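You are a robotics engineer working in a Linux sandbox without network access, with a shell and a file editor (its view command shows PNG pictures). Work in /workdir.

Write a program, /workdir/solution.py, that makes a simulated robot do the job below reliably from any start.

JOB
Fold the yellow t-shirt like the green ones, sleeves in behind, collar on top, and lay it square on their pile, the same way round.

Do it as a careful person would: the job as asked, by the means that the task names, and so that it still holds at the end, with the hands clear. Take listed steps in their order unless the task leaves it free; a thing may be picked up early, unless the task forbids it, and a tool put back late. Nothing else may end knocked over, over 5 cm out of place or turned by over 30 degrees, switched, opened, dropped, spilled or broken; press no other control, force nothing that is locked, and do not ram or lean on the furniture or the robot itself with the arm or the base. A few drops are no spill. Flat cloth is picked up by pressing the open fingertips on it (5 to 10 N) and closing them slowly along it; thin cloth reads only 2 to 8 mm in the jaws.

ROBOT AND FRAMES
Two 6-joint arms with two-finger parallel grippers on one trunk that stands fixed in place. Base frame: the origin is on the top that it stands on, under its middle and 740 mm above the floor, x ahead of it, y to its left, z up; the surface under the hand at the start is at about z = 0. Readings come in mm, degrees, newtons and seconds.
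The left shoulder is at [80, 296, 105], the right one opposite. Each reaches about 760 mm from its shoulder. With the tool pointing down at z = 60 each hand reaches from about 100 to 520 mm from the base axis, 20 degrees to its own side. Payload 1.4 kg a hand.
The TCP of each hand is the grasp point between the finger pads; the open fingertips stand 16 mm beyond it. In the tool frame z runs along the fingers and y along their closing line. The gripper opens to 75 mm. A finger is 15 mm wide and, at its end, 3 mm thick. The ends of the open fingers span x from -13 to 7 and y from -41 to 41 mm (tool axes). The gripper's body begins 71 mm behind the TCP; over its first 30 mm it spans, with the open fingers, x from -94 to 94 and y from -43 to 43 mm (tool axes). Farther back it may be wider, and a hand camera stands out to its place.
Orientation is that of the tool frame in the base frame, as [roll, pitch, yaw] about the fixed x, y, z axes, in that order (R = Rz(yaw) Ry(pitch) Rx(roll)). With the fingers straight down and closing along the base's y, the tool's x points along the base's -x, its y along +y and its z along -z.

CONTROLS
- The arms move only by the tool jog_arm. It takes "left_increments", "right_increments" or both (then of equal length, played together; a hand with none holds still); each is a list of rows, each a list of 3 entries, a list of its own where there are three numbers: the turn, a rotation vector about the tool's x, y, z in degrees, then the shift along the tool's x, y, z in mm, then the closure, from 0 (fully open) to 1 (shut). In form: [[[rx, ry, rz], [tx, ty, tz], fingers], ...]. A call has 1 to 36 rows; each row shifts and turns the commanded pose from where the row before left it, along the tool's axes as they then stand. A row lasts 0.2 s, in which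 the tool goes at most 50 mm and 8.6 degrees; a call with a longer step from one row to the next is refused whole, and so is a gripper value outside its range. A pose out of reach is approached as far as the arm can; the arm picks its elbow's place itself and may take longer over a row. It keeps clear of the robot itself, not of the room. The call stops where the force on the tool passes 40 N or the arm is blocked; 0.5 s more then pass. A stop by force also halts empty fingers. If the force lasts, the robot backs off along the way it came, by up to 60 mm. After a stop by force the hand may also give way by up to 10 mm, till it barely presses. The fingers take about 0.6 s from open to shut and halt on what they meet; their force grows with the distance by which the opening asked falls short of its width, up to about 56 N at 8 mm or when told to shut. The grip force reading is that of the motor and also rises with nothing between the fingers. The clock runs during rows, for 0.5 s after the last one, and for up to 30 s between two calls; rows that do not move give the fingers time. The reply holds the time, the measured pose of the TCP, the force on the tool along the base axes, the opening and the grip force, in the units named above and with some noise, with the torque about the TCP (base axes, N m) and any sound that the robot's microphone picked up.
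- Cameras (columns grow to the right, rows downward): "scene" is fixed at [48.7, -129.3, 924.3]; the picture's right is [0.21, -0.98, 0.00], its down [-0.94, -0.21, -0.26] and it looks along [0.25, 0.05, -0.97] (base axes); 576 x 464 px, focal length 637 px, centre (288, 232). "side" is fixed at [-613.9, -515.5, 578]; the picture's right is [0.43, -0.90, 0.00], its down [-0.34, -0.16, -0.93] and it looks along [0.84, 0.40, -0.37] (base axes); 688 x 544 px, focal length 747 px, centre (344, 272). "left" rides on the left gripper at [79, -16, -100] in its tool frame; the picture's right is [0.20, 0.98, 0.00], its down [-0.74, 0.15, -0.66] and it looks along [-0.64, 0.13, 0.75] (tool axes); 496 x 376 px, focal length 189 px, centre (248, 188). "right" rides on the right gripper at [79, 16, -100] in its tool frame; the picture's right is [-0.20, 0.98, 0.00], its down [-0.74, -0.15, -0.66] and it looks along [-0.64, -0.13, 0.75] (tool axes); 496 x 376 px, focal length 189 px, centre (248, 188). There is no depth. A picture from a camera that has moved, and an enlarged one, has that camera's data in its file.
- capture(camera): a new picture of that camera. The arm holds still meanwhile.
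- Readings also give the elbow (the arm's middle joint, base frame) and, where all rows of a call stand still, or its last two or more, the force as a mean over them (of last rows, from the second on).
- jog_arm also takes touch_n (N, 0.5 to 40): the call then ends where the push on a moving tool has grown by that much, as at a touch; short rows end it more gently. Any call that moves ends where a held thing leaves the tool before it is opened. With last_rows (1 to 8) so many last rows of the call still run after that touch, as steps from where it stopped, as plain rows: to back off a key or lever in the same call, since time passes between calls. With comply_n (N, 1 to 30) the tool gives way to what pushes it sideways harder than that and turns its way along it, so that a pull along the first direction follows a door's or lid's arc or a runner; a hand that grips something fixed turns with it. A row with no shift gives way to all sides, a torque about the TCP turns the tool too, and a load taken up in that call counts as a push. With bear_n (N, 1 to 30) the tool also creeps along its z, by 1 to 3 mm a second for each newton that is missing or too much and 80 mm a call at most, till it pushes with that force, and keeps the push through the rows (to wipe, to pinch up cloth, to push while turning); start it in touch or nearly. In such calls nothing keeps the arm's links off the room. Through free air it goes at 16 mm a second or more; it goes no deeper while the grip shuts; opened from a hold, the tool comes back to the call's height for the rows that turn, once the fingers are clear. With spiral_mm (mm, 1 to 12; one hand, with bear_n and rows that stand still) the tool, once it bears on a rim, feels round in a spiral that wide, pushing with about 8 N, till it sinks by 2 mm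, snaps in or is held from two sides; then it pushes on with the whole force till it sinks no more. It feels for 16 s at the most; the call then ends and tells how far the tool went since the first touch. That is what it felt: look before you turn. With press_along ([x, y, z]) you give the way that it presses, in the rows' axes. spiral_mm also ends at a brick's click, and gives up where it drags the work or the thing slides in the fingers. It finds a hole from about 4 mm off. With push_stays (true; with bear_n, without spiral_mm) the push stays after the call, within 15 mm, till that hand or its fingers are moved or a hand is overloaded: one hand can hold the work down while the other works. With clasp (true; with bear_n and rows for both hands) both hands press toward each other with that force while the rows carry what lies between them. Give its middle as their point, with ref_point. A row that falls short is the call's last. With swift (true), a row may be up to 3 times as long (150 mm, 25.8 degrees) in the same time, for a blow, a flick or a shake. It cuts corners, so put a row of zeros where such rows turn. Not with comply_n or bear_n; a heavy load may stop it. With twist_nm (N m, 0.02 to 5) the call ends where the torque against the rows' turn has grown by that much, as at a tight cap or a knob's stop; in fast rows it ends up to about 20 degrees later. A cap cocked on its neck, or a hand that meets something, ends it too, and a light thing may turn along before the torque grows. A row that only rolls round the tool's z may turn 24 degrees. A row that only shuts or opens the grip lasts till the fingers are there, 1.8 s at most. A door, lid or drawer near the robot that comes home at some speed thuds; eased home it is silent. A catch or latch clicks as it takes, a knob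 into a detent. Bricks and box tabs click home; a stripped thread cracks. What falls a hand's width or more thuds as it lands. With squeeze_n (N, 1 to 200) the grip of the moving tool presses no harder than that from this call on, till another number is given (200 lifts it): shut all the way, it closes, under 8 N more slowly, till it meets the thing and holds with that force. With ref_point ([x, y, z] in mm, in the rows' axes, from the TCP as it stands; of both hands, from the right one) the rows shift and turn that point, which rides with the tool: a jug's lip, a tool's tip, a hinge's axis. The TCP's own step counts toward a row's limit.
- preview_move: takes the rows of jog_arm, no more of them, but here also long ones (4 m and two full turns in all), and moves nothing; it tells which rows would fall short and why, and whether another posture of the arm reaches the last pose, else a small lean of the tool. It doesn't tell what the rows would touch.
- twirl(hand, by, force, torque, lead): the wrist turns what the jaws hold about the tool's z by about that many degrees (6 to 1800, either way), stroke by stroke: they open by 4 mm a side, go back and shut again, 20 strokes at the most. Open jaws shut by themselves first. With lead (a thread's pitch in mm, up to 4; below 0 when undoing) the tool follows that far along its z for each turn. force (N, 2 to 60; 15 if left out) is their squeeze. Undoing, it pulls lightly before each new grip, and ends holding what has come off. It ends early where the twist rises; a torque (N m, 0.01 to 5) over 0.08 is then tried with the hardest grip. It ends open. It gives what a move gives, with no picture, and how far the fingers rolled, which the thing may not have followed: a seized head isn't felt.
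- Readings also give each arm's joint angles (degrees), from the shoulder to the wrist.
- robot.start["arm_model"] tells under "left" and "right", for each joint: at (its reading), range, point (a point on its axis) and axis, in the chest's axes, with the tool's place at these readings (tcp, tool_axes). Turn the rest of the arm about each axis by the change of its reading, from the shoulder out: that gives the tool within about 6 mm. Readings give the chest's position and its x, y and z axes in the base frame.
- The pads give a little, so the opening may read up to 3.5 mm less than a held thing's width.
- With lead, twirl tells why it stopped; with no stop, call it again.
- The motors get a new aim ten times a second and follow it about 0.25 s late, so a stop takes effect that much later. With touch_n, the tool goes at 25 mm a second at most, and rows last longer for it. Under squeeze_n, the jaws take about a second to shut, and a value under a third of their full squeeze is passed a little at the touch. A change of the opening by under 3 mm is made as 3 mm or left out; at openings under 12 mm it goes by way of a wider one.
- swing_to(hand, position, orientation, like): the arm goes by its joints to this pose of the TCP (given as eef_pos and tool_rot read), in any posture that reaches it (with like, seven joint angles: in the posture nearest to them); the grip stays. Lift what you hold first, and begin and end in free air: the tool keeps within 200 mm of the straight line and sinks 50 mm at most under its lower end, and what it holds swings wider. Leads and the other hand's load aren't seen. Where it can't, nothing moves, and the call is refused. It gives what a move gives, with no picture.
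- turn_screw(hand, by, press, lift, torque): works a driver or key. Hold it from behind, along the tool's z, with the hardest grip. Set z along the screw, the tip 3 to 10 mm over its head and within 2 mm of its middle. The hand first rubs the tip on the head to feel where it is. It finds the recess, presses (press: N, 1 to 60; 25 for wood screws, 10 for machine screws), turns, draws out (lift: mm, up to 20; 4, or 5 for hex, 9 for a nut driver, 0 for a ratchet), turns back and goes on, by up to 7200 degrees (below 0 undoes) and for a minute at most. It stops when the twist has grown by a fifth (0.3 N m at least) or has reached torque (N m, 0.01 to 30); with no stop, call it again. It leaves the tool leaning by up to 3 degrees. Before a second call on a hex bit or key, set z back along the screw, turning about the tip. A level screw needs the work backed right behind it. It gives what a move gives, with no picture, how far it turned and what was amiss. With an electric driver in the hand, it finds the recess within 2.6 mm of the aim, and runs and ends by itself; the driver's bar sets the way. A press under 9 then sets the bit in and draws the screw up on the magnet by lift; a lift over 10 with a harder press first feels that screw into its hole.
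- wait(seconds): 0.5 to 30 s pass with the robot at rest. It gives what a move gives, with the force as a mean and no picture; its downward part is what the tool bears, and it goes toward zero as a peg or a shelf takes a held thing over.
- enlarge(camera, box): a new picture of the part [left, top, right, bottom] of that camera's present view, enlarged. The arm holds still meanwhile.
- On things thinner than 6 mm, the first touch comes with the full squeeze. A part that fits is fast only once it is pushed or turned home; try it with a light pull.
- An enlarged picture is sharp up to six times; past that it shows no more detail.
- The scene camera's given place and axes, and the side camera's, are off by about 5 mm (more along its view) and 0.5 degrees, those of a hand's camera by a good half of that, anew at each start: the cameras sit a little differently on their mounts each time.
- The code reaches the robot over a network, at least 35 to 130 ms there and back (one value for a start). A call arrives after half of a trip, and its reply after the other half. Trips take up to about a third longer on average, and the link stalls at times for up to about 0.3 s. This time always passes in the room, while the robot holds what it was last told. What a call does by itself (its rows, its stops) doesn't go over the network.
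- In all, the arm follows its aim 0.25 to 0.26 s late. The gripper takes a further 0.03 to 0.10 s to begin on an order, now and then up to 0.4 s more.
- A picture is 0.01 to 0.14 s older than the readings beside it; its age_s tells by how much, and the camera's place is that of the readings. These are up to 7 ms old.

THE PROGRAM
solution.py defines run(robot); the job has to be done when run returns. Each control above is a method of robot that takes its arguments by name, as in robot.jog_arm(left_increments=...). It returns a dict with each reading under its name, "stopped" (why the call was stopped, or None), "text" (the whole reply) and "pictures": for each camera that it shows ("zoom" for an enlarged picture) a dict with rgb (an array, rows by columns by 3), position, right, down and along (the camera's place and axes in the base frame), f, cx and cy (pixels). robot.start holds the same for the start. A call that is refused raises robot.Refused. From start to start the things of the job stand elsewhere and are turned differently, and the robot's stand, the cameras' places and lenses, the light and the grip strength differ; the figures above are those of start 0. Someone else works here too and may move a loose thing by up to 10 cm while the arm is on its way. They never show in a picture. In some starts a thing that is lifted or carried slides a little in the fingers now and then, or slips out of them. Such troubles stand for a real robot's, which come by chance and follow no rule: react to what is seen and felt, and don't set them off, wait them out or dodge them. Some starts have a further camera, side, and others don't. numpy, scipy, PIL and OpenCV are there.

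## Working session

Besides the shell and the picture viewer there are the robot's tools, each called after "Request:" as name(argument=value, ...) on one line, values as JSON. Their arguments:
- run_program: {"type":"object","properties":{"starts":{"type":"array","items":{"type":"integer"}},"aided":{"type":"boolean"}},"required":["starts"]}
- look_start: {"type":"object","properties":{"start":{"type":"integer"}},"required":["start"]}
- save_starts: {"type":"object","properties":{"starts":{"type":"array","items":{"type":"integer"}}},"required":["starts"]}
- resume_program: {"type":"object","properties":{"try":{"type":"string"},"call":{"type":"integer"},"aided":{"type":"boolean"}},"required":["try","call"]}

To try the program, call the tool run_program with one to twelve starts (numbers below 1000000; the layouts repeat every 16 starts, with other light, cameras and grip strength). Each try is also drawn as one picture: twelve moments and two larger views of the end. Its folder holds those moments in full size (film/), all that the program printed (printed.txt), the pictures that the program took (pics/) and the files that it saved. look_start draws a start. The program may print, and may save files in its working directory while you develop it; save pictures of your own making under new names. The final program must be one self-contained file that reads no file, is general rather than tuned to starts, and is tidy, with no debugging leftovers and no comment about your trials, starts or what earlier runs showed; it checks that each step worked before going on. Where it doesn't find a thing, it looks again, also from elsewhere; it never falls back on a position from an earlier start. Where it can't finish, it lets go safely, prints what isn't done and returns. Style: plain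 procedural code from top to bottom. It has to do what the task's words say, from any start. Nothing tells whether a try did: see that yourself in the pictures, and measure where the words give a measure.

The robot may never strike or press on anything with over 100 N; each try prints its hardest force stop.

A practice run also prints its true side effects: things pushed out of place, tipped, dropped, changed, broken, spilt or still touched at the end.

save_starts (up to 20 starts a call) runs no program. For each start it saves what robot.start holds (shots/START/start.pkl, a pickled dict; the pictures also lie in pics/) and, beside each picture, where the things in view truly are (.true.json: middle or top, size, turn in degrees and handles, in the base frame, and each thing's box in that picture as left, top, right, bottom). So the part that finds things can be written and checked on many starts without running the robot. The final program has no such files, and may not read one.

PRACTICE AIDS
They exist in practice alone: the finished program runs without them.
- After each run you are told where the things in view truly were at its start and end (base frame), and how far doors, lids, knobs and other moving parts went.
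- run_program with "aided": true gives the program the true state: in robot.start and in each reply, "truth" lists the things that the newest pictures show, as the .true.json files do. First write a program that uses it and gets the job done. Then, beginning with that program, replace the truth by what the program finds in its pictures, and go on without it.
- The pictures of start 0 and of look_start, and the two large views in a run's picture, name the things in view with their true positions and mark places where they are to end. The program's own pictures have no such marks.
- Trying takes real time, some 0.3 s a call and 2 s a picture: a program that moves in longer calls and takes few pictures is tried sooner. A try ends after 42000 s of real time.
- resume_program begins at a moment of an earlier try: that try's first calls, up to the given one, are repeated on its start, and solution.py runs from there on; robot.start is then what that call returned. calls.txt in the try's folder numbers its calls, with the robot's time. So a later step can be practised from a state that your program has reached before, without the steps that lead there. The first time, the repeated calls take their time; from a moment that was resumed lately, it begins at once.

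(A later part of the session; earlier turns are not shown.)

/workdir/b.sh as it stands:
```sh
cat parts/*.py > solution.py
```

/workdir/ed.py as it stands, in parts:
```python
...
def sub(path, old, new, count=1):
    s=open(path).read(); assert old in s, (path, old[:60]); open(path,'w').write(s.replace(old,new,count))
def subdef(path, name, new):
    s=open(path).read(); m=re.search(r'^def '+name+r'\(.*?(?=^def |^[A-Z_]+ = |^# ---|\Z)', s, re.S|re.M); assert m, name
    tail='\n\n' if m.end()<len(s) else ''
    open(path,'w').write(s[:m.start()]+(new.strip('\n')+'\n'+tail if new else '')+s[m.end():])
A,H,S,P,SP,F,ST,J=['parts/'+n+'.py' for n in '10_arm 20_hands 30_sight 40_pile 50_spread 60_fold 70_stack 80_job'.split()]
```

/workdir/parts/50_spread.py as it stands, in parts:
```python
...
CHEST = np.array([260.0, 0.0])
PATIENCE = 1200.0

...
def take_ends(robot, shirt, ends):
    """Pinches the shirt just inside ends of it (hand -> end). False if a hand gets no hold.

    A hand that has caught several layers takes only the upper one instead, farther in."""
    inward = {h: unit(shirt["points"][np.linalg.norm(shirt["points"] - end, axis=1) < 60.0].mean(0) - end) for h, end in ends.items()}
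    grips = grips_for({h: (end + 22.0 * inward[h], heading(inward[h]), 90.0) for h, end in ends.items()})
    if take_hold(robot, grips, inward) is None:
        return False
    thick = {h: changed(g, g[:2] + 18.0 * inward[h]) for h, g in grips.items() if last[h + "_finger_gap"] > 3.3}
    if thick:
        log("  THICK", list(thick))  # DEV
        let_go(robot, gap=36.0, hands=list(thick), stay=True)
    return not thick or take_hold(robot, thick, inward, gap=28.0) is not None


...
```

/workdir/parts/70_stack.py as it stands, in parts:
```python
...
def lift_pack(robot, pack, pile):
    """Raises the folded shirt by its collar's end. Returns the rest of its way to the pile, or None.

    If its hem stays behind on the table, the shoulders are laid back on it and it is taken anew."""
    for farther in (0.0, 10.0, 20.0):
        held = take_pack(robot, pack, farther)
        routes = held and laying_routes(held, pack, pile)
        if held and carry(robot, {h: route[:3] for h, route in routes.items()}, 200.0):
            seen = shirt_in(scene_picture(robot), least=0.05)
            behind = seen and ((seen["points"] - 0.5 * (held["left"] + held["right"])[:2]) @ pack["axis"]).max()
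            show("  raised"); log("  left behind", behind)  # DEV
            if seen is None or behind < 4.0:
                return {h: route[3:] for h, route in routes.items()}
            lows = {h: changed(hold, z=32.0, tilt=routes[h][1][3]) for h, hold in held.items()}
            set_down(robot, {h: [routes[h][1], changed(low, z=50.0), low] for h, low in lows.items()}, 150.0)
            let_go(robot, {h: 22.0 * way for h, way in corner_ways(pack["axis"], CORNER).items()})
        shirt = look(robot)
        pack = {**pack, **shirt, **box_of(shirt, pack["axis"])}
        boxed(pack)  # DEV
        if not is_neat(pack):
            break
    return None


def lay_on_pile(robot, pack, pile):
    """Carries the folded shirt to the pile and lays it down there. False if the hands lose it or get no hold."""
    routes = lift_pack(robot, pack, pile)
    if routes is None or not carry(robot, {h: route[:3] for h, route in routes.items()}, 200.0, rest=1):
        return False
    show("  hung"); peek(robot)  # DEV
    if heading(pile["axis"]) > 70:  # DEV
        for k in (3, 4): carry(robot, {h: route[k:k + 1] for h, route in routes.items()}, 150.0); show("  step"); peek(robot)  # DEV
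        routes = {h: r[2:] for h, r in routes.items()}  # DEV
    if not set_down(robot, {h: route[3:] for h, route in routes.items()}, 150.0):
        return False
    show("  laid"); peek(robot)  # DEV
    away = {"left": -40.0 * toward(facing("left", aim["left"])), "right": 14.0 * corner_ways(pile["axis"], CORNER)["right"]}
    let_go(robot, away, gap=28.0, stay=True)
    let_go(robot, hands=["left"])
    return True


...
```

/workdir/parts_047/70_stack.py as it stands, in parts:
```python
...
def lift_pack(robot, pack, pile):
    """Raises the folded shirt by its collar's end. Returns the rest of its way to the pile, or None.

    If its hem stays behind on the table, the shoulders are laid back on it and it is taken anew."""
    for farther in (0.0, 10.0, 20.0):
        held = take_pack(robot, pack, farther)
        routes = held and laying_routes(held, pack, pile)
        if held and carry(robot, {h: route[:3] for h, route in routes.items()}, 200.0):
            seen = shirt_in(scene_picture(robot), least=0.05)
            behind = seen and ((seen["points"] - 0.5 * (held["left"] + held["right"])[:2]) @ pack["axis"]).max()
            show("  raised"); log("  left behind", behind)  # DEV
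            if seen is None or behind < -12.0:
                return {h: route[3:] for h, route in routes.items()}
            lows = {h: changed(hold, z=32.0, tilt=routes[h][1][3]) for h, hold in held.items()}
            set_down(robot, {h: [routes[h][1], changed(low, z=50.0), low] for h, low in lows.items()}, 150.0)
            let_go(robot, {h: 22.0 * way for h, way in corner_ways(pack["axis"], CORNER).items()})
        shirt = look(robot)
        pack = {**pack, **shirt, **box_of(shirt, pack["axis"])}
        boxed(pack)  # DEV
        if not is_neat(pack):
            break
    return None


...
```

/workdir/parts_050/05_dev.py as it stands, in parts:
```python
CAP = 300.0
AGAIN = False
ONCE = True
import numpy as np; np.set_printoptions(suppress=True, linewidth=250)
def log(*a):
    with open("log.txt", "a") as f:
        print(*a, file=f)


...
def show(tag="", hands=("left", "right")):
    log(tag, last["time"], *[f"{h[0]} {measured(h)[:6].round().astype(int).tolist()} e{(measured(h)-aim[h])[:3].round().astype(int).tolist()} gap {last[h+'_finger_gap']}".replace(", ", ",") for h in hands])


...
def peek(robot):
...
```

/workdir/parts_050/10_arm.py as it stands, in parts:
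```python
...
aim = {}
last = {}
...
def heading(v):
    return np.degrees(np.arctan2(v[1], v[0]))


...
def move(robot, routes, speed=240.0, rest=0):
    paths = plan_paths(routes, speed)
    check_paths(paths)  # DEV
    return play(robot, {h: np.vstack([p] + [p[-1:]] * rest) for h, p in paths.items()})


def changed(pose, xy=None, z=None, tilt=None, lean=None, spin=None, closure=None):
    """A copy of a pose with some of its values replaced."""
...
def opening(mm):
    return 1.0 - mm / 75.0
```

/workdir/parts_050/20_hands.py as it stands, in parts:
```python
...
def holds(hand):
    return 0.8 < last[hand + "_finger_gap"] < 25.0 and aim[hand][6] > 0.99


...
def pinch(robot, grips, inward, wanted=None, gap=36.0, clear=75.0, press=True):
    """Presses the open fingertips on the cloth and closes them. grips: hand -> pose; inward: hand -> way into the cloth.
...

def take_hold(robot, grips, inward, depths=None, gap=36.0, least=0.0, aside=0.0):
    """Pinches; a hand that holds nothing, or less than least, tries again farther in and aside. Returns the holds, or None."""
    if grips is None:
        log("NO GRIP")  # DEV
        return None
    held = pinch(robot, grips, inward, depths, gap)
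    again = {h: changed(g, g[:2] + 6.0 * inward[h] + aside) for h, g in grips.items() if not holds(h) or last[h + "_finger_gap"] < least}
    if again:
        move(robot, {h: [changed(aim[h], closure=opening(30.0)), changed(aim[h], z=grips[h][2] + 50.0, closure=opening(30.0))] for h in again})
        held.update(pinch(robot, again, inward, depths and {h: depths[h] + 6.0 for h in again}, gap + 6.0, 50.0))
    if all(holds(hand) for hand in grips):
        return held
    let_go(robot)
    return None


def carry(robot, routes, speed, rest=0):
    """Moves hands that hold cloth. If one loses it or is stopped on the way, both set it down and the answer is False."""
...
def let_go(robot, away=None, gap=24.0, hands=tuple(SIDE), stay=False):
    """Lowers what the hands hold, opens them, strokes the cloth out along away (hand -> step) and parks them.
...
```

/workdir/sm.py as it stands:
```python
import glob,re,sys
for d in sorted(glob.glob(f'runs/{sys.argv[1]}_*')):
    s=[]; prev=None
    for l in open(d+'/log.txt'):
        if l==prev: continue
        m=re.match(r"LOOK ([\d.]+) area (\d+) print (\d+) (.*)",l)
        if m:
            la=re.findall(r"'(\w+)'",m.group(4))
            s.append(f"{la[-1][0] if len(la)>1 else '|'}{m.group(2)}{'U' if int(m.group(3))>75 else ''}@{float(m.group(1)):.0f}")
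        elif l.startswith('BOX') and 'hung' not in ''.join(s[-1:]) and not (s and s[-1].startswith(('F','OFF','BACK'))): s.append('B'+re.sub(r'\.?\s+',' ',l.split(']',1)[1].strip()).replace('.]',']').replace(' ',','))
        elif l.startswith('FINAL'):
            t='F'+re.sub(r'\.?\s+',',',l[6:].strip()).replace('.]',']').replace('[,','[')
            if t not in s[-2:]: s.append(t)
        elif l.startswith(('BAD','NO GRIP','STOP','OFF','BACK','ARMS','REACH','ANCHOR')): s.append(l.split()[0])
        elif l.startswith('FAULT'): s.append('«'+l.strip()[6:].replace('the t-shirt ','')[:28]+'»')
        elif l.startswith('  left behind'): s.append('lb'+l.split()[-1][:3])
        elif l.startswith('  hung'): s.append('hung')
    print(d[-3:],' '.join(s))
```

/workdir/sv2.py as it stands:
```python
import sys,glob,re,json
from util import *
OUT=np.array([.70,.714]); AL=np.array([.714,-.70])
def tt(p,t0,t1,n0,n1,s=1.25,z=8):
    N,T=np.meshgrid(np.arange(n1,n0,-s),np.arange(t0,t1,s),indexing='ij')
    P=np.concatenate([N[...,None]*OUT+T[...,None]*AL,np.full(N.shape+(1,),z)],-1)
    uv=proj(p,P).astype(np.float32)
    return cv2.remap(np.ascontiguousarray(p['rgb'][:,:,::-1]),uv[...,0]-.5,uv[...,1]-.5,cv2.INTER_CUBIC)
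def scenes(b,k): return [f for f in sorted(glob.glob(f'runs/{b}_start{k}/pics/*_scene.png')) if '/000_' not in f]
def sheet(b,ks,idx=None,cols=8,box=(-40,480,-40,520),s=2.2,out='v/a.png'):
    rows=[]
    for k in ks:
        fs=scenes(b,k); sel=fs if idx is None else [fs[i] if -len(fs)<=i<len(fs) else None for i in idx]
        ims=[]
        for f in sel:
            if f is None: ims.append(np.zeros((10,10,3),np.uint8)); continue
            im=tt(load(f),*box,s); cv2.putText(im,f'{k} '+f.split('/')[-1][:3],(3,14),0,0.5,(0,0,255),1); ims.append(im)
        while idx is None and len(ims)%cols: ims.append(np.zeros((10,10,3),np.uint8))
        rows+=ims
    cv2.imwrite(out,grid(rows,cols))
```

```bash
cd /workdir && cp -r parts parts_051 && python - <<'E'
from ed import *
subdef(H,'take_hold','''def take_hold(robot, grips, inward, depths=None, gap=36.0, least=0.0, aside=0.0):
    """Pinches; a hand that holds nothing, or less than least, tries again farther in and aside. Returns the holds, or None."""
    if grips is None:
        log("NO GRIP")  # DEV
        return None
    held = pinch(robot, grips, inward, depths, gap)
    for k in (1, 2) if least else (1,):
        again = {h: changed(g, g[:2] + 6.0 * inward[h] + k * aside) for h, g in grips.items()
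                 if not holds(h) or last[h + "_finger_gap"] < least - k + 1.0}
        if again:
            move(robot, {h: [changed(aim[h], closure=opening(30.0)), changed(aim[h], z=grips[h][2] + 50.0, closure=opening(30.0))] for h in again})
            held.update(pinch(robot, again, inward, depths and {h: depths[h] + 6.0 for h in again}, gap + 6.0, 50.0))
    if all(holds(hand) for hand in grips):
        return held
    let_go(robot)
    return None
''')
sub(ST,'behind < 4.0','behind < -12.0')
sub(ST,'''    if heading(pile["axis"]) > 70:  # DEV
        for k in (3, 4): carry(robot, {h: route[k:k + 1] for h, route in routes.items()}, 150.0); show("  step"); peek(robot)  # DEV
        routes = {h: r[2:] for h, r in routes.items()}  # DEV
''','')
sub(SP,'PATIENCE = 1200.0','PATIENCE = 3600.0')
sub('parts/05_dev.py','CAP = 300.0','CAP = 1000.0')
sub('parts/05_dev.py','ONCE = True','ONCE = False')
E
sh b.sh && python tp.py 0 6n | tail -5; python -c "import solution"
```

```text
{'left': [320.0, 96.0, 4.0, 17.0, -5.0, -74.0, 1.0], 'right': [394.0, 24.0, 4.0, 13.0, 19.0, -9.0, 1.0]} [71.87972931] [15.68578512]
0 [ 449. -400.] 746 [[10, 23, 36, 59, 11, 11, 11, 8, 6], [26, 4, 3, 2, 3, 1, 2, 7, 10]] path [np.float64(5.9), np.float64(1.0)] arms 47.0 40 [734, 733, 728, 729, 732]
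6n [ 479. -278.] 750 [[10, 23, 36, 34, 3, 4, 28, 24, 6], [26, 4, 3, 1, 4, 5, 3, 6, 12]] path [np.float64(3.4), np.float64(0.3)] arms 46.0 42 [757, 754, 696, 649, 627]
```

Request:
run_program(starts=[304,305,306,307,310,311,313,314,315,316,317,318], aided=true)

```text
start 304: the program ran to its end; ended at 1010 s after 580 calls; force stops 0; side effects: none; picture: runs/052_start304/film.png
truly, at the start (base frame, mm): yellow stamped t-shirt middle [228.0, -173.0, 30.0], its own corners (two of the hem, then the upper outer ends) [[195.0, -189.0, 2.0], [161.0, -141.0, 2.0], [174.0, -181.0, 23.0], [252.0, -148.0, 2.0]], the middle of its top edge [207.0, -104.0, 2.0], 21% lying open; folded green t-shirt middle [449.0, -400.0, 31.0], turned -61.0 degrees; folded green t-shirt middle [455.0, -392.0, 10.0], turned -63.0 degrees
truly, at the end (base frame, mm): yellow stamped t-shirt middle [322.0, -4.0, 6.0], its own corners (two of the hem, then the upper outer ends) [[524.0, 58.0, 4.0], [361.0, 257.0, 5.0], [148.0, 52.0, 1.0], [393.0, -155.0, 9.0]], the middle of its top edge [197.0, -153.0, 5.0], 84% lying open; folded green t-shirt middle [446.0, -391.0, 31.0], turned -59.0 degrees; folded green t-shirt middle [454.0, -386.0, 10.0], turned -62.0 degrees
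Not done: time cap

start 305: the program ran to its end; ended at 416 s after 247 calls; force stops 0; side effects: none; picture: runs/052_start305/film.png
truly, at the start (base frame, mm): yellow stamped t-shirt middle [228.0, -173.0, 30.0], its own corners (two of the hem, then the upper outer ends) [[195.0, -189.0, 2.0], [161.0, -141.0, 2.0], [174.0, -181.0, 23.0], [252.0, -148.0, 2.0]], the middle of its top edge [207.0, -104.0, 2.0], 21% lying open; folded green t-shirt middle [397.0, -492.0, 31.0], turned -24.0 degrees; folded green t-shirt middle [397.0, -480.0, 10.0], turned -27.0 degrees
truly, at the end (base frame, mm): yellow stamped t-shirt middle [426.0, -504.0, 57.0], its own corners (two of the hem, then the upper outer ends) [[447.0, -422.0, 58.0], [488.0, -480.0, 60.0], [459.0, -535.0, 50.0], [385.0, -452.0, 58.0]], the middle of its top edge [485.0, -408.0, 43.0], 26% lying open; folded green t-shirt middle [411.0, -477.0, 10.0], turned -30.0 degrees; folded green t-shirt middle [419.0, -496.0, 31.0], turned -27.0 degrees
The t-shirt lies folded on the pile.

start 306: the program ran to its end; ended at 179 s after 112 calls; force stops 0; side effects: none; picture: runs/052_start306/film.png
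truly, at the start (base frame, mm): yellow stamped t-shirt middle [228.0, -173.0, 30.0], its own corners (two of the hem, then the upper outer ends) [[195.0, -189.0, 2.0], [161.0, -141.0, 2.0], [174.0, -181.0, 23.0], [252.0, -148.0, 2.0]], the middle of its top edge [207.0, -104.0, 2.0], 21% lying open; folded green t-shirt middle [500.0, -366.0, 31.0], turned -57.0 degrees; folded green t-shirt middle [508.0, -360.0, 10.0], turned -60.0 degrees
truly, at the end (base frame, mm): yellow stamped t-shirt middle [502.0, -377.0, 56.0], its own corners (two of the hem, then the upper outer ends) [[564.0, -317.0, 57.0], [567.0, -360.0, 50.0], [550.0, -392.0, 50.0], [486.0, -304.0, 52.0]], the middle of its top edge [597.0, -315.0, 43.0], 27% lying open; folded green t-shirt middle [497.0, -359.0, 31.0], turned -55.0 degrees; folded green t-shirt middle [507.0, -357.0, 10.0], turned -59.0 degrees
The t-shirt lies folded on the pile.

start 307: the program ran to its end; ended at 1005 s after 540 calls; force stops 1, the hardest at 40 N; side effects: none; picture: runs/052_start307/film.png
truly, at the start (base frame, mm): yellow stamped t-shirt middle [228.0, -173.0, 30.0], its own corners (two of the hem, then the upper outer ends) [[195.0, -189.0, 2.0], [161.0, -141.0, 2.0], [174.0, -181.0, 23.0], [252.0, -148.0, 2.0]], the middle of its top edge [207.0, -104.0, 2.0], 21% lying open; folded green t-shirt middle [450.0, -426.0, 31.0], turned -71.0 degrees; folded green t-shirt middle [453.0, -417.0, 10.0], turned -73.0 degrees
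truly, at the end (base frame, mm): yellow stamped t-shirt middle [356.0, 40.0, 20.0], its own corners (two of the hem, then the upper outer ends) [[399.0, 112.0, 2.0], [283.0, 44.0, 4.0], [430.0, 18.0, 7.0], [377.0, 32.0, 10.0]], the middle of its top edge [440.0, 103.0, 5.0], 25% lying open; folded green t-shirt middle [450.0, -426.0, 31.0], turned -71.0 degrees; folded green t-shirt middle [453.0, -417.0, 10.0], turned -73.0 degrees
Not done: time cap

start 310: the program ran to its end; ended at 936 s after 554 calls; force stops 0; side effects: none; picture: runs/052_start310/film.png
truly, at the start (base frame, mm): yellow stamped t-shirt middle [228.0, -173.0, 30.0], its own corners (two of the hem, then the upper outer ends) [[195.0, -189.0, 2.0], [161.0, -141.0, 2.0], [174.0, -181.0, 23.0], [252.0, -148.0, 2.0]], the middle of its top edge [207.0, -104.0, 2.0], 21% lying open; folded green t-shirt middle [525.0, -378.0, 31.0], turned -11.0 degrees; folded green t-shirt middle [524.0, -370.0, 10.0], turned -14.0 degrees
truly, at the end (base frame, mm): yellow stamped t-shirt middle [556.0, -403.0, 55.0], its own corners (two of the hem, then the upper outer ends) [[564.0, -317.0, 51.0], [595.0, -333.0, 53.0], [635.0, -395.0, 56.0], [544.0, -407.0, 51.0]], the middle of its top edge [587.0, -293.0, 43.0], 28% lying open; folded green t-shirt middle [540.0, -383.0, 31.0], turned -17.0 degrees; folded green t-shirt middle [538.0, -370.0, 10.0], turned -17.0 degrees
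The t-shirt lies folded on the pile.

start 311: the program ran to its end; ended at 213 s after 137 calls; force stops 0; side effects: none; picture: runs/052_start311/film.png
truly, at the start (base frame, mm): yellow stamped t-shirt middle [228.0, -173.0, 30.0], its own corners (two of the hem, then the upper outer ends) [[195.0, -189.0, 2.0], [161.0, -141.0, 2.0], [174.0, -181.0, 23.0], [252.0, -148.0, 2.0]], the middle of its top edge [207.0, -104.0, 2.0], 21% lying open; folded green t-shirt middle [406.0, -432.0, 31.0], turned -29.0 degrees; folded green t-shirt middle [404.0, -417.0, 10.0], turned -31.0 degrees
truly, at the end (base frame, mm): yellow stamped t-shirt middle [404.0, -446.0, 55.0], its own corners (two of the hem, then the upper outer ends) [[443.0, -368.0, 54.0], [471.0, -391.0, 51.0], [457.0, -471.0, 58.0], [338.0, -420.0, 49.0]], the middle of its top edge [473.0, -350.0, 48.0], 25% lying open; folded green t-shirt middle [412.0, -434.0, 31.0], turned -33.0 degrees; folded green t-shirt middle [404.0, -419.0, 10.0], turned -34.0 degrees
The t-shirt lies folded on the pile.

start 313: the program ran to its end; ended at 865 s after 443 calls; force stops 0; side effects: none; picture: runs/052_start313/film.png
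truly, at the start (base frame, mm): yellow stamped t-shirt middle [228.0, -173.0, 30.0], its own corners (two of the hem, then the upper outer ends) [[195.0, -189.0, 2.0], [161.0, -141.0, 2.0], [174.0, -181.0, 23.0], [252.0, -148.0, 2.0]], the middle of its top edge [207.0, -104.0, 2.0], 21% lying open; folded green t-shirt middle [524.0, -372.0, 31.0], turned -68.0 degrees; folded green t-shirt middle [528.0, -362.0, 10.0], turned -71.0 degrees
truly, at the end (base frame, mm): yellow stamped t-shirt middle [522.0, -375.0, 57.0], its own corners (two of the hem, then the upper outer ends) [[588.0, -297.0, 48.0], [606.0, -391.0, 50.0], [579.0, -467.0, 54.0], [519.0, -386.0, 54.0]], the middle of its top edge [623.0, -321.0, 43.0], 28% lying open; folded green t-shirt middle [524.0, -366.0, 31.0], turned -64.0 degrees
The t-shirt lies folded on the pile.

start 314: the program ran to its end; ended at 1029 s after 577 calls; force stops 0; side effects: none; picture: runs/052_start314/film.png
truly, at the start (base frame, mm): yellow stamped t-shirt middle [228.0, -173.0, 30.0], its own corners (two of the hem, then the upper outer ends) [[195.0, -189.0, 2.0], [161.0, -141.0, 2.0], [174.0, -181.0, 23.0], [252.0, -148.0, 2.0]], the middle of its top edge [207.0, -104.0, 2.0], 21% lying open; folded green t-shirt middle [470.0, -387.0, 31.0], turned -26.0 degrees; folded green t-shirt middle [469.0, -374.0, 10.0], turned -28.0 degrees
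truly, at the end (base frame, mm): yellow stamped t-shirt middle [312.0, -12.0, 5.0], its own corners (two of the hem, then the upper outer ends) [[353.0, 256.0, 3.0], [528.0, 43.0, 1.0], [330.0, -195.0, 1.0], [127.0, 6.0, 3.0]], the middle of its top edge [179.0, -148.0, 2.0], 88% lying open; folded green t-shirt middle [473.0, -400.0, 31.0], turned -33.0 degrees; folded green t-shirt middle [472.0, -378.0, 10.0], turned -31.0 degrees
Not done: time cap

start 315: the program ran to its end; ended at 229 s after 149 calls; force stops 0; side effects: none; picture: runs/052_start315/film.png
truly, at the start (base frame, mm): yellow stamped t-shirt middle [228.0, -173.0, 30.0], its own corners (two of the hem, then the upper outer ends) [[195.0, -189.0, 2.0], [161.0, -141.0, 2.0], [174.0, -181.0, 23.0], [252.0, -148.0, 2.0]], the middle of its top edge [207.0, -104.0, 2.0], 21% lying open; folded green t-shirt middle [469.0, -441.0, 31.0], turned -32.0 degrees; folded green t-shirt middle [468.0, -425.0, 10.0], turned -35.0 degrees
truly, at the end (base frame, mm): yellow stamped t-shirt middle [467.0, -442.0, 56.0], its own corners (two of the hem, then the upper outer ends) [[507.0, -363.0, 51.0], [535.0, -389.0, 56.0], [533.0, -459.0, 53.0], [418.0, -430.0, 50.0]], the middle of its top edge [534.0, -355.0, 43.0], 25% lying open; folded green t-shirt middle [477.0, -428.0, 31.0], turned -43.0 degrees; folded green t-shirt middle [481.0, -404.0, 10.0], turned -41.0 degrees
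The t-shirt lies folded on the pile.

start 316: the program ran to its end; ended at 184 s after 113 calls; force stops 0; side effects: none; picture: runs/052_start316/film.png
truly, at the start (base frame, mm): yellow stamped t-shirt middle [228.0, -173.0, 30.0], its own corners (two of the hem, then the upper outer ends) [[195.0, -189.0, 2.0], [161.0, -141.0, 2.0], [174.0, -181.0, 23.0], [252.0, -148.0, 2.0]], the middle of its top edge [207.0, -104.0, 2.0], 21% lying open; folded green t-shirt middle [493.0, -341.0, 31.0], turned -45.0 degrees; folded green t-shirt middle [498.0, -332.0, 10.0], turned -48.0 degrees
truly, at the end (base frame, mm): yellow stamped t-shirt middle [485.0, -347.0, 55.0], its own corners (two of the hem, then the upper outer ends) [[521.0, -272.0, 56.0], [559.0, -302.0, 52.0], [549.0, -357.0, 51.0], [465.0, -368.0, 61.0]], the middle of its top edge [558.0, -263.0, 43.0], 28% lying open; folded green t-shirt middle [493.0, -341.0, 31.0], turned -45.0 degrees; folded green t-shirt middle [498.0, -332.0, 10.0], turned -48.0 degrees
The t-shirt lies folded on the pile.

start 317: the program ran to its end; ended at 1038 s after 578 calls; force stops 0; side effects: none; picture: runs/052_start317/film.png
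truly, at the start (base frame, mm): yellow stamped t-shirt middle [228.0, -173.0, 30.0], its own corners (two of the hem, then the upper outer ends) [[195.0, -189.0, 2.0], [161.0, -141.0, 2.0], [174.0, -181.0, 23.0], [252.0, -148.0, 2.0]], the middle of its top edge [207.0, -104.0, 2.0], 21% lying open; folded green t-shirt middle [450.0, -528.0, 31.0], turned -41.0 degrees; folded green t-shirt middle [453.0, -515.0, 10.0], turned -43.0 degrees
truly, at the end (base frame, mm): yellow stamped t-shirt middle [279.0, -56.0, 14.0], its own corners (two of the hem, then the upper outer ends) [[300.0, 187.0, 10.0], [245.0, 11.0, 6.0], [268.0, -239.0, 36.0], [326.0, 68.0, 1.0]], the middle of its top edge [181.0, -111.0, 2.0], 38% lying open; folded green t-shirt middle [464.0, -505.0, 31.0], turned -58.0 degrees; folded green t-shirt middle [484.0, -489.0, 10.0], turned -55.0 degrees
Not done: time cap

start 318: the program ran to its end; ended at 1007 s after 568 calls; force stops 1, the hardest at 40 N; side effects: none; picture: runs/052_start318/film.png
truly, at the start (base frame, mm): yellow stamped t-shirt middle [228.0, -173.0, 30.0], its own corners (two of the hem, then the upper outer ends) [[195.0, -189.0, 2.0], [161.0, -141.0, 2.0], [174.0, -181.0, 23.0], [252.0, -148.0, 2.0]], the middle of its top edge [207.0, -104.0, 2.0], 21% lying open; folded green t-shirt middle [449.0, -374.0, 31.0], turned -75.0 degrees; folded green t-shirt middle [453.0, -366.0, 10.0], turned -77.0 degrees
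truly, at the end (base frame, mm): yellow stamped t-shirt middle [289.0, -64.0, 14.0], its own corners (two of the hem, then the upper outer ends) [[397.0, 151.0, 2.0], [220.0, 25.0, 3.0], [243.0, -238.0, 23.0], [312.0, 110.0, 9.0]], the middle of its top edge [194.0, -114.0, 2.0], 39% lying open; folded green t-shirt middle [449.0, -374.0, 31.0], turned -75.0 degrees; folded green t-shirt middle [453.0, -366.0, 10.0], turned -77.0 degrees
Not done: time cap
```

```bash
cd /workdir && python sm.py 052 | sed 's/ARMS //g' | cut -c1-1500
```

```text
304 |30@3 d98@42 h135@61 B45,[233,180],0.97,10,28 lb-44 hung F[-5,-15],4,[215,189],[228,201],green,16,[17,16] «195.0 is not folded neatly» |53@209 REACH d93U@243 e117U@275 h128U@295 d99@332 h132@352 B44,[216,183],0.98,7,27 lb-42 hung F[5,-14],6,[222,194],[231,208],green,9,[28,23] «472.0 is not folded neatly» |57@486 d65@547 e55@566 d82U@598 e105@616 h135@640 B46,[216,179],0.98,10,28 lb-37 hung F[8,-12],10,[221,199],[234,221],green,13,[29,17] «759.9 is not folded to the s» |50@774 d89@815 e98@844 h134@864 REACH B54,[212,198],0.97,11,49 BAD |41U@936 d106@968 h123U@988
305 |30@2 d97@34 h134@55 B38,[220,188],0.96,15,64 BAD |40U@123 d87U@185 e96@218 h134@243 B41,[217,177],0.98,8,26 lb-47 hung F[6,-12],-8,[208,185],[226,197],green,15,[28,13] BACK F[4,-11],-8,[215,184],[236,201],green,27,[33,10] «412.3 None»
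306 |30@3 d98@38 h137@58 B43,[223,175],0.99,11,22 lb-36 hung F[4,-11],0,[222,186],[228,189],green,14,[27,15] «175.9 None»
307 |31@2 d110@42 h134@63 B43,[209,171],0.98,10,32 lb26. B36,[193,174],0.84,13,50 «173.7 is not on the pile» |28U@177 d100U@237 e101@265 h138@285 B43,[216,178],0.99,9,27 lb1.2 B51,[204,177],0.92,11,51 lb30. B51,[197,184],0.9,13,65 «423.1 is not on the pile» |33U@427 d63@499 e91@528 h101@549 e96@575 h112@595 h113@615 e99@647 h116@668 d62@712 e114U@732 h103@753 e108@787 h134@808 B40,[228,192],0.98,13,33 STOP lb32. B43,[210,191],0.97,10,39 lb41. B43,[206,185],0.97,10,39 lb32. B41,[203,185],0.97,10,39 «1001.7 is not on the pile»
310 |30@3 d102@32 h135@52 B47,[220,199],0.98,12,34 BAD |43U@146 d85U@198 e96@230 h134@250 B36,[223,188],0.98,9,29 lb-41 hung F[1,-20],-2,[213,194],[224,199],green,11,[23,21] «386.6 does not lie square on» |55@401 d86U@432 e96@459 h132@478 B42,[216,181],0.99,8,26 lb-45 hung F[0,-9],3,[206,197],[217,214],green,5,[27,20] «584.3 is not folded neatly» |51@599 d82@638 e99@670 h132U@690 STOP STOP d76U@731 e89@753 h140@777 STOP B34,[225,181],0.98,8,26 lb-36 hung F[-3,-20],0,[217,191],[223,195],green,11,[23,20] BACK F[-1,-20],0,[220,193],[228,196],green,21,[26,19] «932.6 None»
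311 |30@2 d99@33 h137@53 B40,[221,177],1.0,7,24 lb-33 hung F[-3,3],-4,[219,178],[229,183],green,0,[31,11] BACK F[-4,3],-4,[222,168],[231,177],green,19,[34,10] «209.6 None»
313 |30@2 d52@52 d59@107 h123@126 h126@146 e114@175 h132@196 B50,[208,196],0.92,12,80 BAD |38U@274 d79@305 h100@325 e68@353 e85U@376 d63@406 e67@434 h75@459 h87@479 e77@507 h98@527 h96@546 d50@623 d94@667 e103@700 h132@720 h132@740 B42,[219,185],0.98,11,25 lb-21 hung F[7,-1],0,[222,202],[232,215],green,0,[18,4] «861.9 None»
314 |31@2 d105@39 h138@59 STOP STOP B51,[219,181],0.98,8,41 lb-30 hung F[-3,-5],2,[213,187],[222,191],green,0,[30,9] «193.2 is not folded neatly» |59@207 d79@239 e85@266 h134@286 B47,[231,220],0.92,10,77 BAD |47U@370 d54@446 d66@509 e76@528 h88@549 e82@575 h107@601 h110@621 e98@642 h92@661 d67@751 e87@775 h133@795 B43,[225,192],0.97,10,31 lb-7. B48,[195,191],0.9,9,62 «905.0 is not on the pile» |34U@908 d64@967 e97@987 BACK
315 |31@2 d102@41 h138@62 B45,[216,173],0.99,12,25 lb-17 hung F[-1,-5],6,[215,182],[225,196],green,0,[31,12] BACK F[-1,-6],6,[217,181],[230,195],green,12,[32,14] «225.6 None»
316 |30@2 d99@42 h135@63 B39,[218,182],0.99,10,23 lb-34 hung F[9,-1],4,[223,195],[239,202],green,0,[23,14] «180.5 None»
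317 |30@3 d101@34 h132@54 h133@74 B43,[226,186],0.99,10,22 lb0.4 B48,[207,176],0.91,9,60 «227.8 is not on the pile» |33U@231 d95@290 h131@311 B41,[223,193],0.98,10,26 lb-9. B44,[203,193],0.95,9,44 lb2.8 B46,[200,193],0.93,10,49 lb15. B49,[197,188],0.91,10,46 «472.4 is not on the pile» |34U@476 d61@529 e106@558 h99@578 h93@598 e125@631 e85@662 d65@728 e66@748 h81@767 e90@794 e68@820 d90@851 e90@878 h130U@898 d105U@973 h124U@992 BACK
318 |31@2 d106@38 h141@58 B50,[219,169],0.99,10,22 STOP lb-5. B43,[189,184],0.86,7,49 «181.3 is not on the pile» |30U@185 d76@240 e103@262 h137@282 B41,[223,183],0.97,13,35 lb-5. B44,[198,185],0.95,10,52 «402.1 is not on the pile» |35U@405 d108@464 h135@484 STOP STOP B60,[221,182],0.96,9,65 BAD |39U@563 d89@602 e114@623 h139@642 B48,[221,178],0.99,11,29 lb0.3 B55,[196,177],0.97,8,35 «760.7 is not on the pile» |34U@764 d64@822 e95@845 h75@864 h72@883 e67U@904 d79@949 e98@970 h139U@990
```

```bash
cd /workdir && python gp.py 052 | cut -c1-200; for k in 304 310 314; do grep -B1 "^FINAL" runs/052_start$k/log.txt | grep BOX; done; for k in 307 317 318 314; do echo == $k; grep -A9 "holds left" runs/052_start$k/log.txt | grep -E "holds|edge|pinch|raised|behind" | cut -c1-150; done
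```

```text
052 304 0 ['l0.0/r8.2', 'l2.7', 'l4.9'] ['2.4', '7.8'] -45 [154, 156, 115, 123] t is not folded neatly | [ -5 -15.] 4 [215 189.] [228 201.] green 16 [17 16.]
052 304 0 ['l6.6/r8.7'] ['6.1', '7.8'] -42 [188, 176, 127, 128] t is not folded neatly | [ 5 -14.] 6 [222 194.] [231 208.] green 9 [28 23.]
052 304 0 ['l7.1/r7.0'] ['6.3', '6.6'] -37 [195, 184, 139, 138] the size of the others | [ 8 -12.] 10 [221 199.] [234 221.] green 13 [29 17.]
052 305 1 ['l9.0/r7.0'] ['8.0', '6.8'] -47 [180, 156, 110, 132] None | [ 6 -12.] -8 [208 185.] [226 197.] green 15 [28 13.]
052 306 2 ['l6.7/r6.2'] ['6.2', '5.0'] -36 [186, 159, 139, 131] None | [ 4 -11.] 0 [222 186.] [228 189.] green 14 [27 15.]
052 307 3 ['l6.7/r4.9'] ['6.1', '4.6'] 26 [183, 2, 35, 127] RELAID
052 307 3 ['l6.7/r4.9'] ['6.1', '4.6'] 26 [183, 2, 35, 127] irt is not on the pile | 
052 307 3 ['l4.6/r7.2'] ['4.3', '7.0'] 31 [16, 141, 154, 85] RELAID
052 307 3 ['l4.6/r7.2'] ['4.3', '7.0'] 31 [16, 141, 154, 85] irt is not on the pile | 
052 307 3 ['l4.6/r4.6'] ['4.3', '4.6'] 33 [156, 2, 147, 95] RELAID
052 307 3 ['l8.1/r4.6'] ['4.3', '4.6'] 41 [151, 2, 163, 114] RELAID
052 307 3 ['l6.7/r5.2'] ['5.5', '5.2'] 33 [190, 3, 159, 132] RELAID
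052 307 3 ['l6.7/r5.2'] ['5.5', '5.2'] 33 [190, 3, 159, 132] irt is not on the pile | 
052 310 6 ['l7.8/r7.8'] ['7.1', '6.9'] -42 [180, 144, 154, 143] lie square on the pile | [ 1 -20.] -2 [213 194.] [224 199.] green 11 [23 21.]
052 310 6 ['l8.1/r7.6'] ['7.6', '6.9'] -45 [158, 183, 138, 123] t is not folded neatly | [ 0 -9.] 3 [206 197.] [217 214.] green 5 [27 20.]
052 310 6 ['l4.6/r8.7'] ['4.4', '7.6'] -36 [173, 146, 149, 102] None | [ -3 -20.] 0 [217 191.] [223 195.] green 11 [23 20.]
052 311 7 ['l4.8/r4.5'] ['4.5', '4.2'] -33 [184, 156, 122, 84] None | [-3 3.] -4 [219 178.] [229 183.] green 0 [31 11.]
052 313 9 ['l7.7/r5.1'] ['7.0', '4.8'] -22 [164, 158, 153, 73] None | [ 7 -1.] 0 [222 202.] [232 215.] green 0 [18 4.]
052 314 10 ['l4.8/r6.2'] ['4.3', '5.0'] -30 [182, 144, 150, 106] t is not folded neatly | [-3 -5.] 2 [213 187.] [222 191.] green 0 [30 9.]
052 314 10 ['l4.6/r7.0'] ['4.1', '4.1'] -7 [175, 140, 103, 97] irt is not on the pile | 
052 315 11 ['l6.1/r6.4'] ['4.9', '4.8'] -18 [190, 158, 137, 92] None | [-1 -5.] 6 [215 182.] [225 196.] green 0 [31 12.]
052 316 12 ['l6.5/r6.8'] ['4.9', '6.5'] -34 [184, 157, 132, 93] None | [ 9 -1.] 4 [223 195.] [239 202.] green 0 [23 14.]
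052 317 13 ['l6.8/r3.7', 'r5.8'] ['6.1', '5.8'] 0 [177, 164, 117, 145] irt is not on the pile | 
052 317 13 ['l6.1/r7.5'] ['5.1', '4.8'] 16 [212, 169, 145, 180] RELAID
052 317 13 ['l6.1/r7.5'] ['5.1', '4.8'] 16 [212, 169, 145, 180] irt is not on the pile | 
052 318 14 ['l5.3/r2.6', 'r4.2'] ['4.9', '3.6'] -5 [196, 114, 32, 128] irt is not on the pile | 
052 318 14 ['l4.0/r6.5'] ['4.0', '6.2'] -5 [161, 162, 131, 125] irt is not on the pile | 
052 318 14 ['l7.0/r5.3'] ['6.5', '4.9'] 0 [204, 161, 149, 119] irt is not on the pile | 
BOX 192.3 [ 461. -417.] 32 [215. 189.] 0.94 12 66
BOX 467.5 [ 468. -402.] 36 [222. 194.] 0.96 10 34
BOX 755.4 [ 469. -397.] 39 [221. 199.] 0.95 9 35
BOX 383.6 [ 519. -292.] 77 [213. 194.] 0.96 8 37
BOX 581.4 [ 514. -290.] 82 [206. 197.] 0.93 18 38
BOX 903.5 [ 523. -292.] 77 [217. 191.] 0.99 8 27
BOX 932.6 [ 576. -397.] 75 [220. 193.] 0.99 10 23
BOX 190.8 [ 470. -337.] 62 [213. 187.] 0.95 9 42
== 307
  holds left [65. 78.] 57 83
  holds right [ 34. -77.] 20 87
  edge left 1.5 [332. 130.   7.]
  edge right 8.5 [409.  -7.  12.]
  edge left 10.5 [339. 123.   7.]
  pinch 154.2 l [352,96,5,17,-7,-68] e[3,-2,16] gap 6.7 r [392,11,8,10,18,-6] e[11,-1,20] gap 4.9
  raised 158.2 l [240,10,185,72,11,-6] e[-4,-4,-7] gap 6.1 r [331,-73,145,19,47,-66] e[5,1,-12] gap 4.6
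  left behind 26.3494606396381
  holds left [62. 83.] 54 87
  holds right [ 49. -75.] 32 87
  edge left -4.5 [333. 134.   8.]
  edge right 6.5 [425.   1.   9.]
  edge left 8.5 [341. 124.   8.]
  edge right 16.5 [417.   8.  10.]
  pinch 386.4 l [353,97,4,17,-7,-67] e[2,0,15] gap 8.1 r [401,30,11,18,18,-5] e[17,3,26] gap 7.5
  holds left [65. 89.] 47 82
  holds right [ 30. -65.] 7 80
  edge left -0.5 [340. 119.   8.]
  edge right 10.5 [426.  -7.  12.]
  pinch 406.4 l [359,91,5,18,-5,-76] e[3,0,16] gap 4.6 r [406,17,13,17,23,-14] e[17,3,25] gap 7.2
  raised 410.2 l [259,-10,196,73,15,-9] e[-1,-3,0] gap 4.3 r [357,-82,144,22,51,-65] e[5,-1,-10] gap 7.0
  left behind 30.833629738501227
  holds left [45. 92.] 38 93
  holds right [ 39. -71.] 29 96
  edge left -2.5 [349. 140.   8.]
  edge right None [453.   4.  11.]
  pinch 938.5 l [360,112,4,16,-8,-63] e[1,2,15] gap 4.6 r [439,30,11,24,18,-4] e[22,4,25] gap 4.6
  raised 942.5 l [259,36,171,72,4,-4] e[-2,-5,-7] gap 4.3 r [357,-65,158,26,51,-58] e[3,2,-14] gap 4.6
  left behind 32.932697093395944
  holds left [48. 94.] 30 89
  holds right [ 33. -69.] 10 95
  edge left -1.5 [342. 130.   8.]
  edge right 3.5 [442.  -8.  10.]
  edge right 22.5 [429.   1.  11.]
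  pinch 962.1 l [361,97,6,18,-7,-68] e[4,-2,17] gap 8.1 r [417,20,8,19,18,-8] e[19,-1,21] gap 4.6
  raised 965.9 l [252,18,179,72,8,-6] e[-3,-3,-8] gap 4.3 r [344,-68,153,26,51,-59] e[4,1,-10] gap 4.6
  left behind 41.248818208297045
  holds left [52. 91.] 24 89
  holds right [ 36. -72.] -1 87
  edge left -3.5 [333. 124.   8.]
  edge right 8.5 [424. -11.  10.]
  edge left 6.5 [338. 117.   9.]
  edge right 19.5 [416.  -6.  10.]
  pinch 984.6 l [357,86,8,18,-7,-69] e[5,-2,18] gap 6.7 r [403,12,7,13,17,-8] e[16,-4,20] gap 5.2
== 317
  holds left [46. 85.] 38 92
  holds right [ 45. -77.] 28 94
  edge left -10.5 [313. 105.  12.]
  edge right 13.5 [417. -26.  13.]
  edge left 10.5 [325.  88.  12.]
  pinch 199.7 l [344,55,12,19,-6,-73] e[5,-3,21] gap 6.8 r [403,-6,7,11,21,-9] e[18,-5,19] gap 3.7
  edge right 10.5 [402. -24.  15.]
  holds left [55. 82.] 47 98
  holds right [ 56. -91.] 39 95
  edge left -4.5 [311. 115.  12.]
  edge right 1.5 [420. -24.  11.]
  edge left 19.5 [322.  98.  12.]
  pinch 402.2 l [339,63,11,18,-7,-71] e[4,-2,20] gap 7.5 r [423,-24,3,10,12,-9] e[35,-26,16] gap 0.0
  edge right 8.5 [409. -26.  12.]
  holds left [52. 93.] 34 96
  holds right [ 44. -79.] 17 83
  edge left -7.5 [307. 104.  11.]
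  edge right 13.5 [407. -28.   9.]
  edge left 15.5 [320.  87.  11.]
  pinch 430.2 l [338,59,12,19,-5,-75] e[9,-5,21] gap 8.5 r [391,-12,10,7,17,-10] e[13,-4,23] gap 4.8
  raised 433.9 l [232,-19,187,74,15,-9] e[0,-5,4] gap 7.8 r [325,-102,165,23,48,-61] e[5,3,-2] gap 4.8
  left behind 2.882407989415523
  holds left [ 48. 101.] 20 96
  holds right [ 33. -71.] -4 86
  edge left -10.5 [306.  97.  12.]
  edge right 18.5 [405. -44.  13.]
  edge left 7.5 [315.  80.  13.]
  pinch 452.3 l [334,48,11,18,-4,-78] e[6,-3,20] gap 6.1 r [386,-23,8,5,20,-15] e[15,-7,21] gap 7.5
  raised 456.5 l [232,-32,187,73,19,-8] e[1,0,-1] gap 5.1 r [324,-119,160,22,47,-65] e[5,-1,-2] gap 4.8
  left behind 15.924752095146951
== 318
  holds left [72. 79.] 64 82
  holds right [ 55. -84.] 38 82
  edge left 10.5 [302. 113.   5.]
  edge right 3.5 [395.   2.  12.]
  pinch 156.9 l [317,88,2,18,-3,-80] e[2,-1,15] gap 5.3 r [383,13,10,11,21,-13] e[15,1,22] gap 2.6
  edge right 3.5 [380.  -2.  14.]
  edge right 6.5 [374.  -4.  14.]
  holds left [49. 95.] 41 99
  holds right [ 48. -91.] 31 92
  edge left 4.5 [308. 141.   5.]
  edge right 0.5 [416.   3.  10.]
  edge right 15.5 [408.  13.  10.]
  pinch 382.8 l [324,111,2,18,-7,-67] e[6,-3,14] gap 4.0 r [395,28,9,15,17,-3] e[14,3,23] gap 6.5
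  raised 386.7 l [218,42,174,72,8,-6] e[-1,-4,-5] gap 4.0 r [313,-59,160,27,52,-57] e[-1,4,-11] gap 6.2
  left behind -5.036685814302687
  holds left [56. 81.] 48 88
  holds right [ 37. -81.] 25 86
  edge left 9.5 [319. 130.   6.]
  edge right 4.5 [420.  13.  11.]
  pinch 741.3 l [337,102,2,18,-5,-74] e[3,-2,14] gap 7.0 r [405,31,10,18,19,-8] e[15,5,24] gap 5.3
  raised 745.0 l [236,18,178,72,16,-8] e[-3,-3,-6] gap 6.5 r [337,-62,159,29,51,-56] e[-2,7,-7] gap 4.9
  left behind 0.3648717450766844
== 314
  holds left [69. 86.] 61 87
  holds right [ 53. -90.] 36 92
  edge left 7.5 [307. 112.   7.]
  edge right -9.5 [416. -12.  12.]
  edge right 13.5 [398.  -1.  12.]
  pinch 169.6 l [327,84,4,19,-3,-80] e[6,-3,15] gap 4.8 r [384,14,12,13,18,-16] e[12,-3,24] gap 6.2
  raised 173.5 l [228,-2,180,71,19,-8] e[-1,3,-10] gap 4.3 r [330,-84,154,26,52,-64] e[4,0,-6] gap 5.0
  left behind -30.184505736134167
  holds left [54. 91.] 46 94
  holds right [ 55. -89.] 38 99
  edge left 6.5 [309. 142.   8.]
  edge right -5.5 [423.   5.  13.]
  edge right 14.5 [406.  18.  13.]
  pinch 889.3 l [328,107,5,17,-7,-69] e[4,-7,14] gap 4.6 r [392,38,12,16,17,-6] e[17,-4,23] gap 7.0
  raised 893.2 l [222,34,176,72,11,-7] e[-1,-7,-5] gap 4.1 r [317,-55,157,27,52,-59] e[4,1,-13] gap 4.1
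  left behind -7.386921114765966
```

```bash
cd /workdir && python pk.py 052 12 307 317 318 314 && cat pk.py eg.py
```

```text
# pk.py BATCH starts: per attempt: flat, strip, lifted, pack, views on the pile
from ov import *
from sv2 import tt
import os
def events(d):
    T=[float(l.split()[1]) for l in open(d+'/calls.txt') if 'capture' in l or 'enlarge' in l]
    P=list(zip(T,[f for f in sorted(glob.glob(d+'/pics/*.png')) if '/000_' not in f]))
    def at(t,cam): return min((abs(a-t),f) for a,f in P if f.endswith(cam+'.png'))[1]
    L=open(d+'/log.txt').read().split('\n'); out=[]; x=None; seen=set(); onpile=False
    for i,l in enumerate(L):
        if l.startswith('LOOK'): look=float(l.split()[1]); onpile=False; first=True
        if l.startswith('STRIP'):
            if first: out.append(None); out.append(('S',at(look,'scene'))); first=False
            strip=float(l.split()[1])
        if l.startswith('  lifted'): out.append(('S',at(strip,'scene'))); out.append(('S',at(float(l.split()[1]),'scene')))
        if l.startswith('PILE'): x=[float(v) for v in l.split('[')[1].split(']')[0].split()]
        if l.startswith('  hung'): onpile=True
        if l.startswith('BACK'): onpile=None
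        if l.startswith('BOX') and onpile is not None:
            t=float(l.split()[1])
            if t in seen: continue
            seen.add(t); out.append(('v',at(t,'right'),x) if onpile else ('s',at(t,'scene')))
    return out
if __name__=='__main__':
    cols=int(sys.argv[2]); size=min(2000//cols,340); ims=[]
    for k in sys.argv[3:]:
        d=f'runs/{sys.argv[1]}_start{k}'
        for e in events(d):
            if e is None:
                while len(ims)%min(cols,6): ims.append(np.zeros((size,size,3),np.uint8))
                continue
            tag=os.path.basename(e[1])[:3]
            if e[0]=='v': im=overlay(d[5:],tag,e[2],size)
            else:
                im=tt(load(e[1]),50,380,70,400,330/size) if e[0]=='s' else tt(load(e[1]),-30,470,-20,480,500/size)
                cv2.putText(im,k+' '+tag,(3,16),0,0.55,(0,0,255),2)
            ims.append(im[:size,:size])
    cv2.imwrite('v/a.png',grid(ims,cols))
# eg.py BATCH hand k...: the hand camera's pictures at the pack's pinch
from pk import *
def pics(d,hand):
    T=[float(l.split()[1]) for l in open(d+'/calls.txt') if 'capture' in l or 'enlarge' in l]
    P=[(t,f) for t,f in zip(T,[f for f in sorted(glob.glob(d+'/pics/*.png')) if '/000_' not in f]) if f.endswith(hand+'.png')]
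    on=False; out=[]; t=0; n=-1; k=0
    for l in open(d+'/log.txt'):
        if l.startswith('  holds left'): on=True; n+=1
        if l.startswith(('  raised','LOOK')): on=False
        if l.startswith('  hover'): t=float(l.split()[1]); k=0
        if on and l.startswith('  edge '+hand):
            out.append((n,l.split()[2],[f for a,f in P if a>t][k])); k+=1
    return out
if __name__=='__main__':
    ims=[]
    for k in sys.argv[3:]:
        for n,e,f in pics(f'runs/{sys.argv[1]}_start{k}',sys.argv[2]):
            im=cv2.resize(cv2.imread(f)[:250,100:400],(330,275)); cv2.putText(im,f'{k}:{n} {e}',(3,16),0,0.6,(0,0,255),2); ims.append(im)
    cv2.imwrite('v/a.png',grid(ims,6))
```

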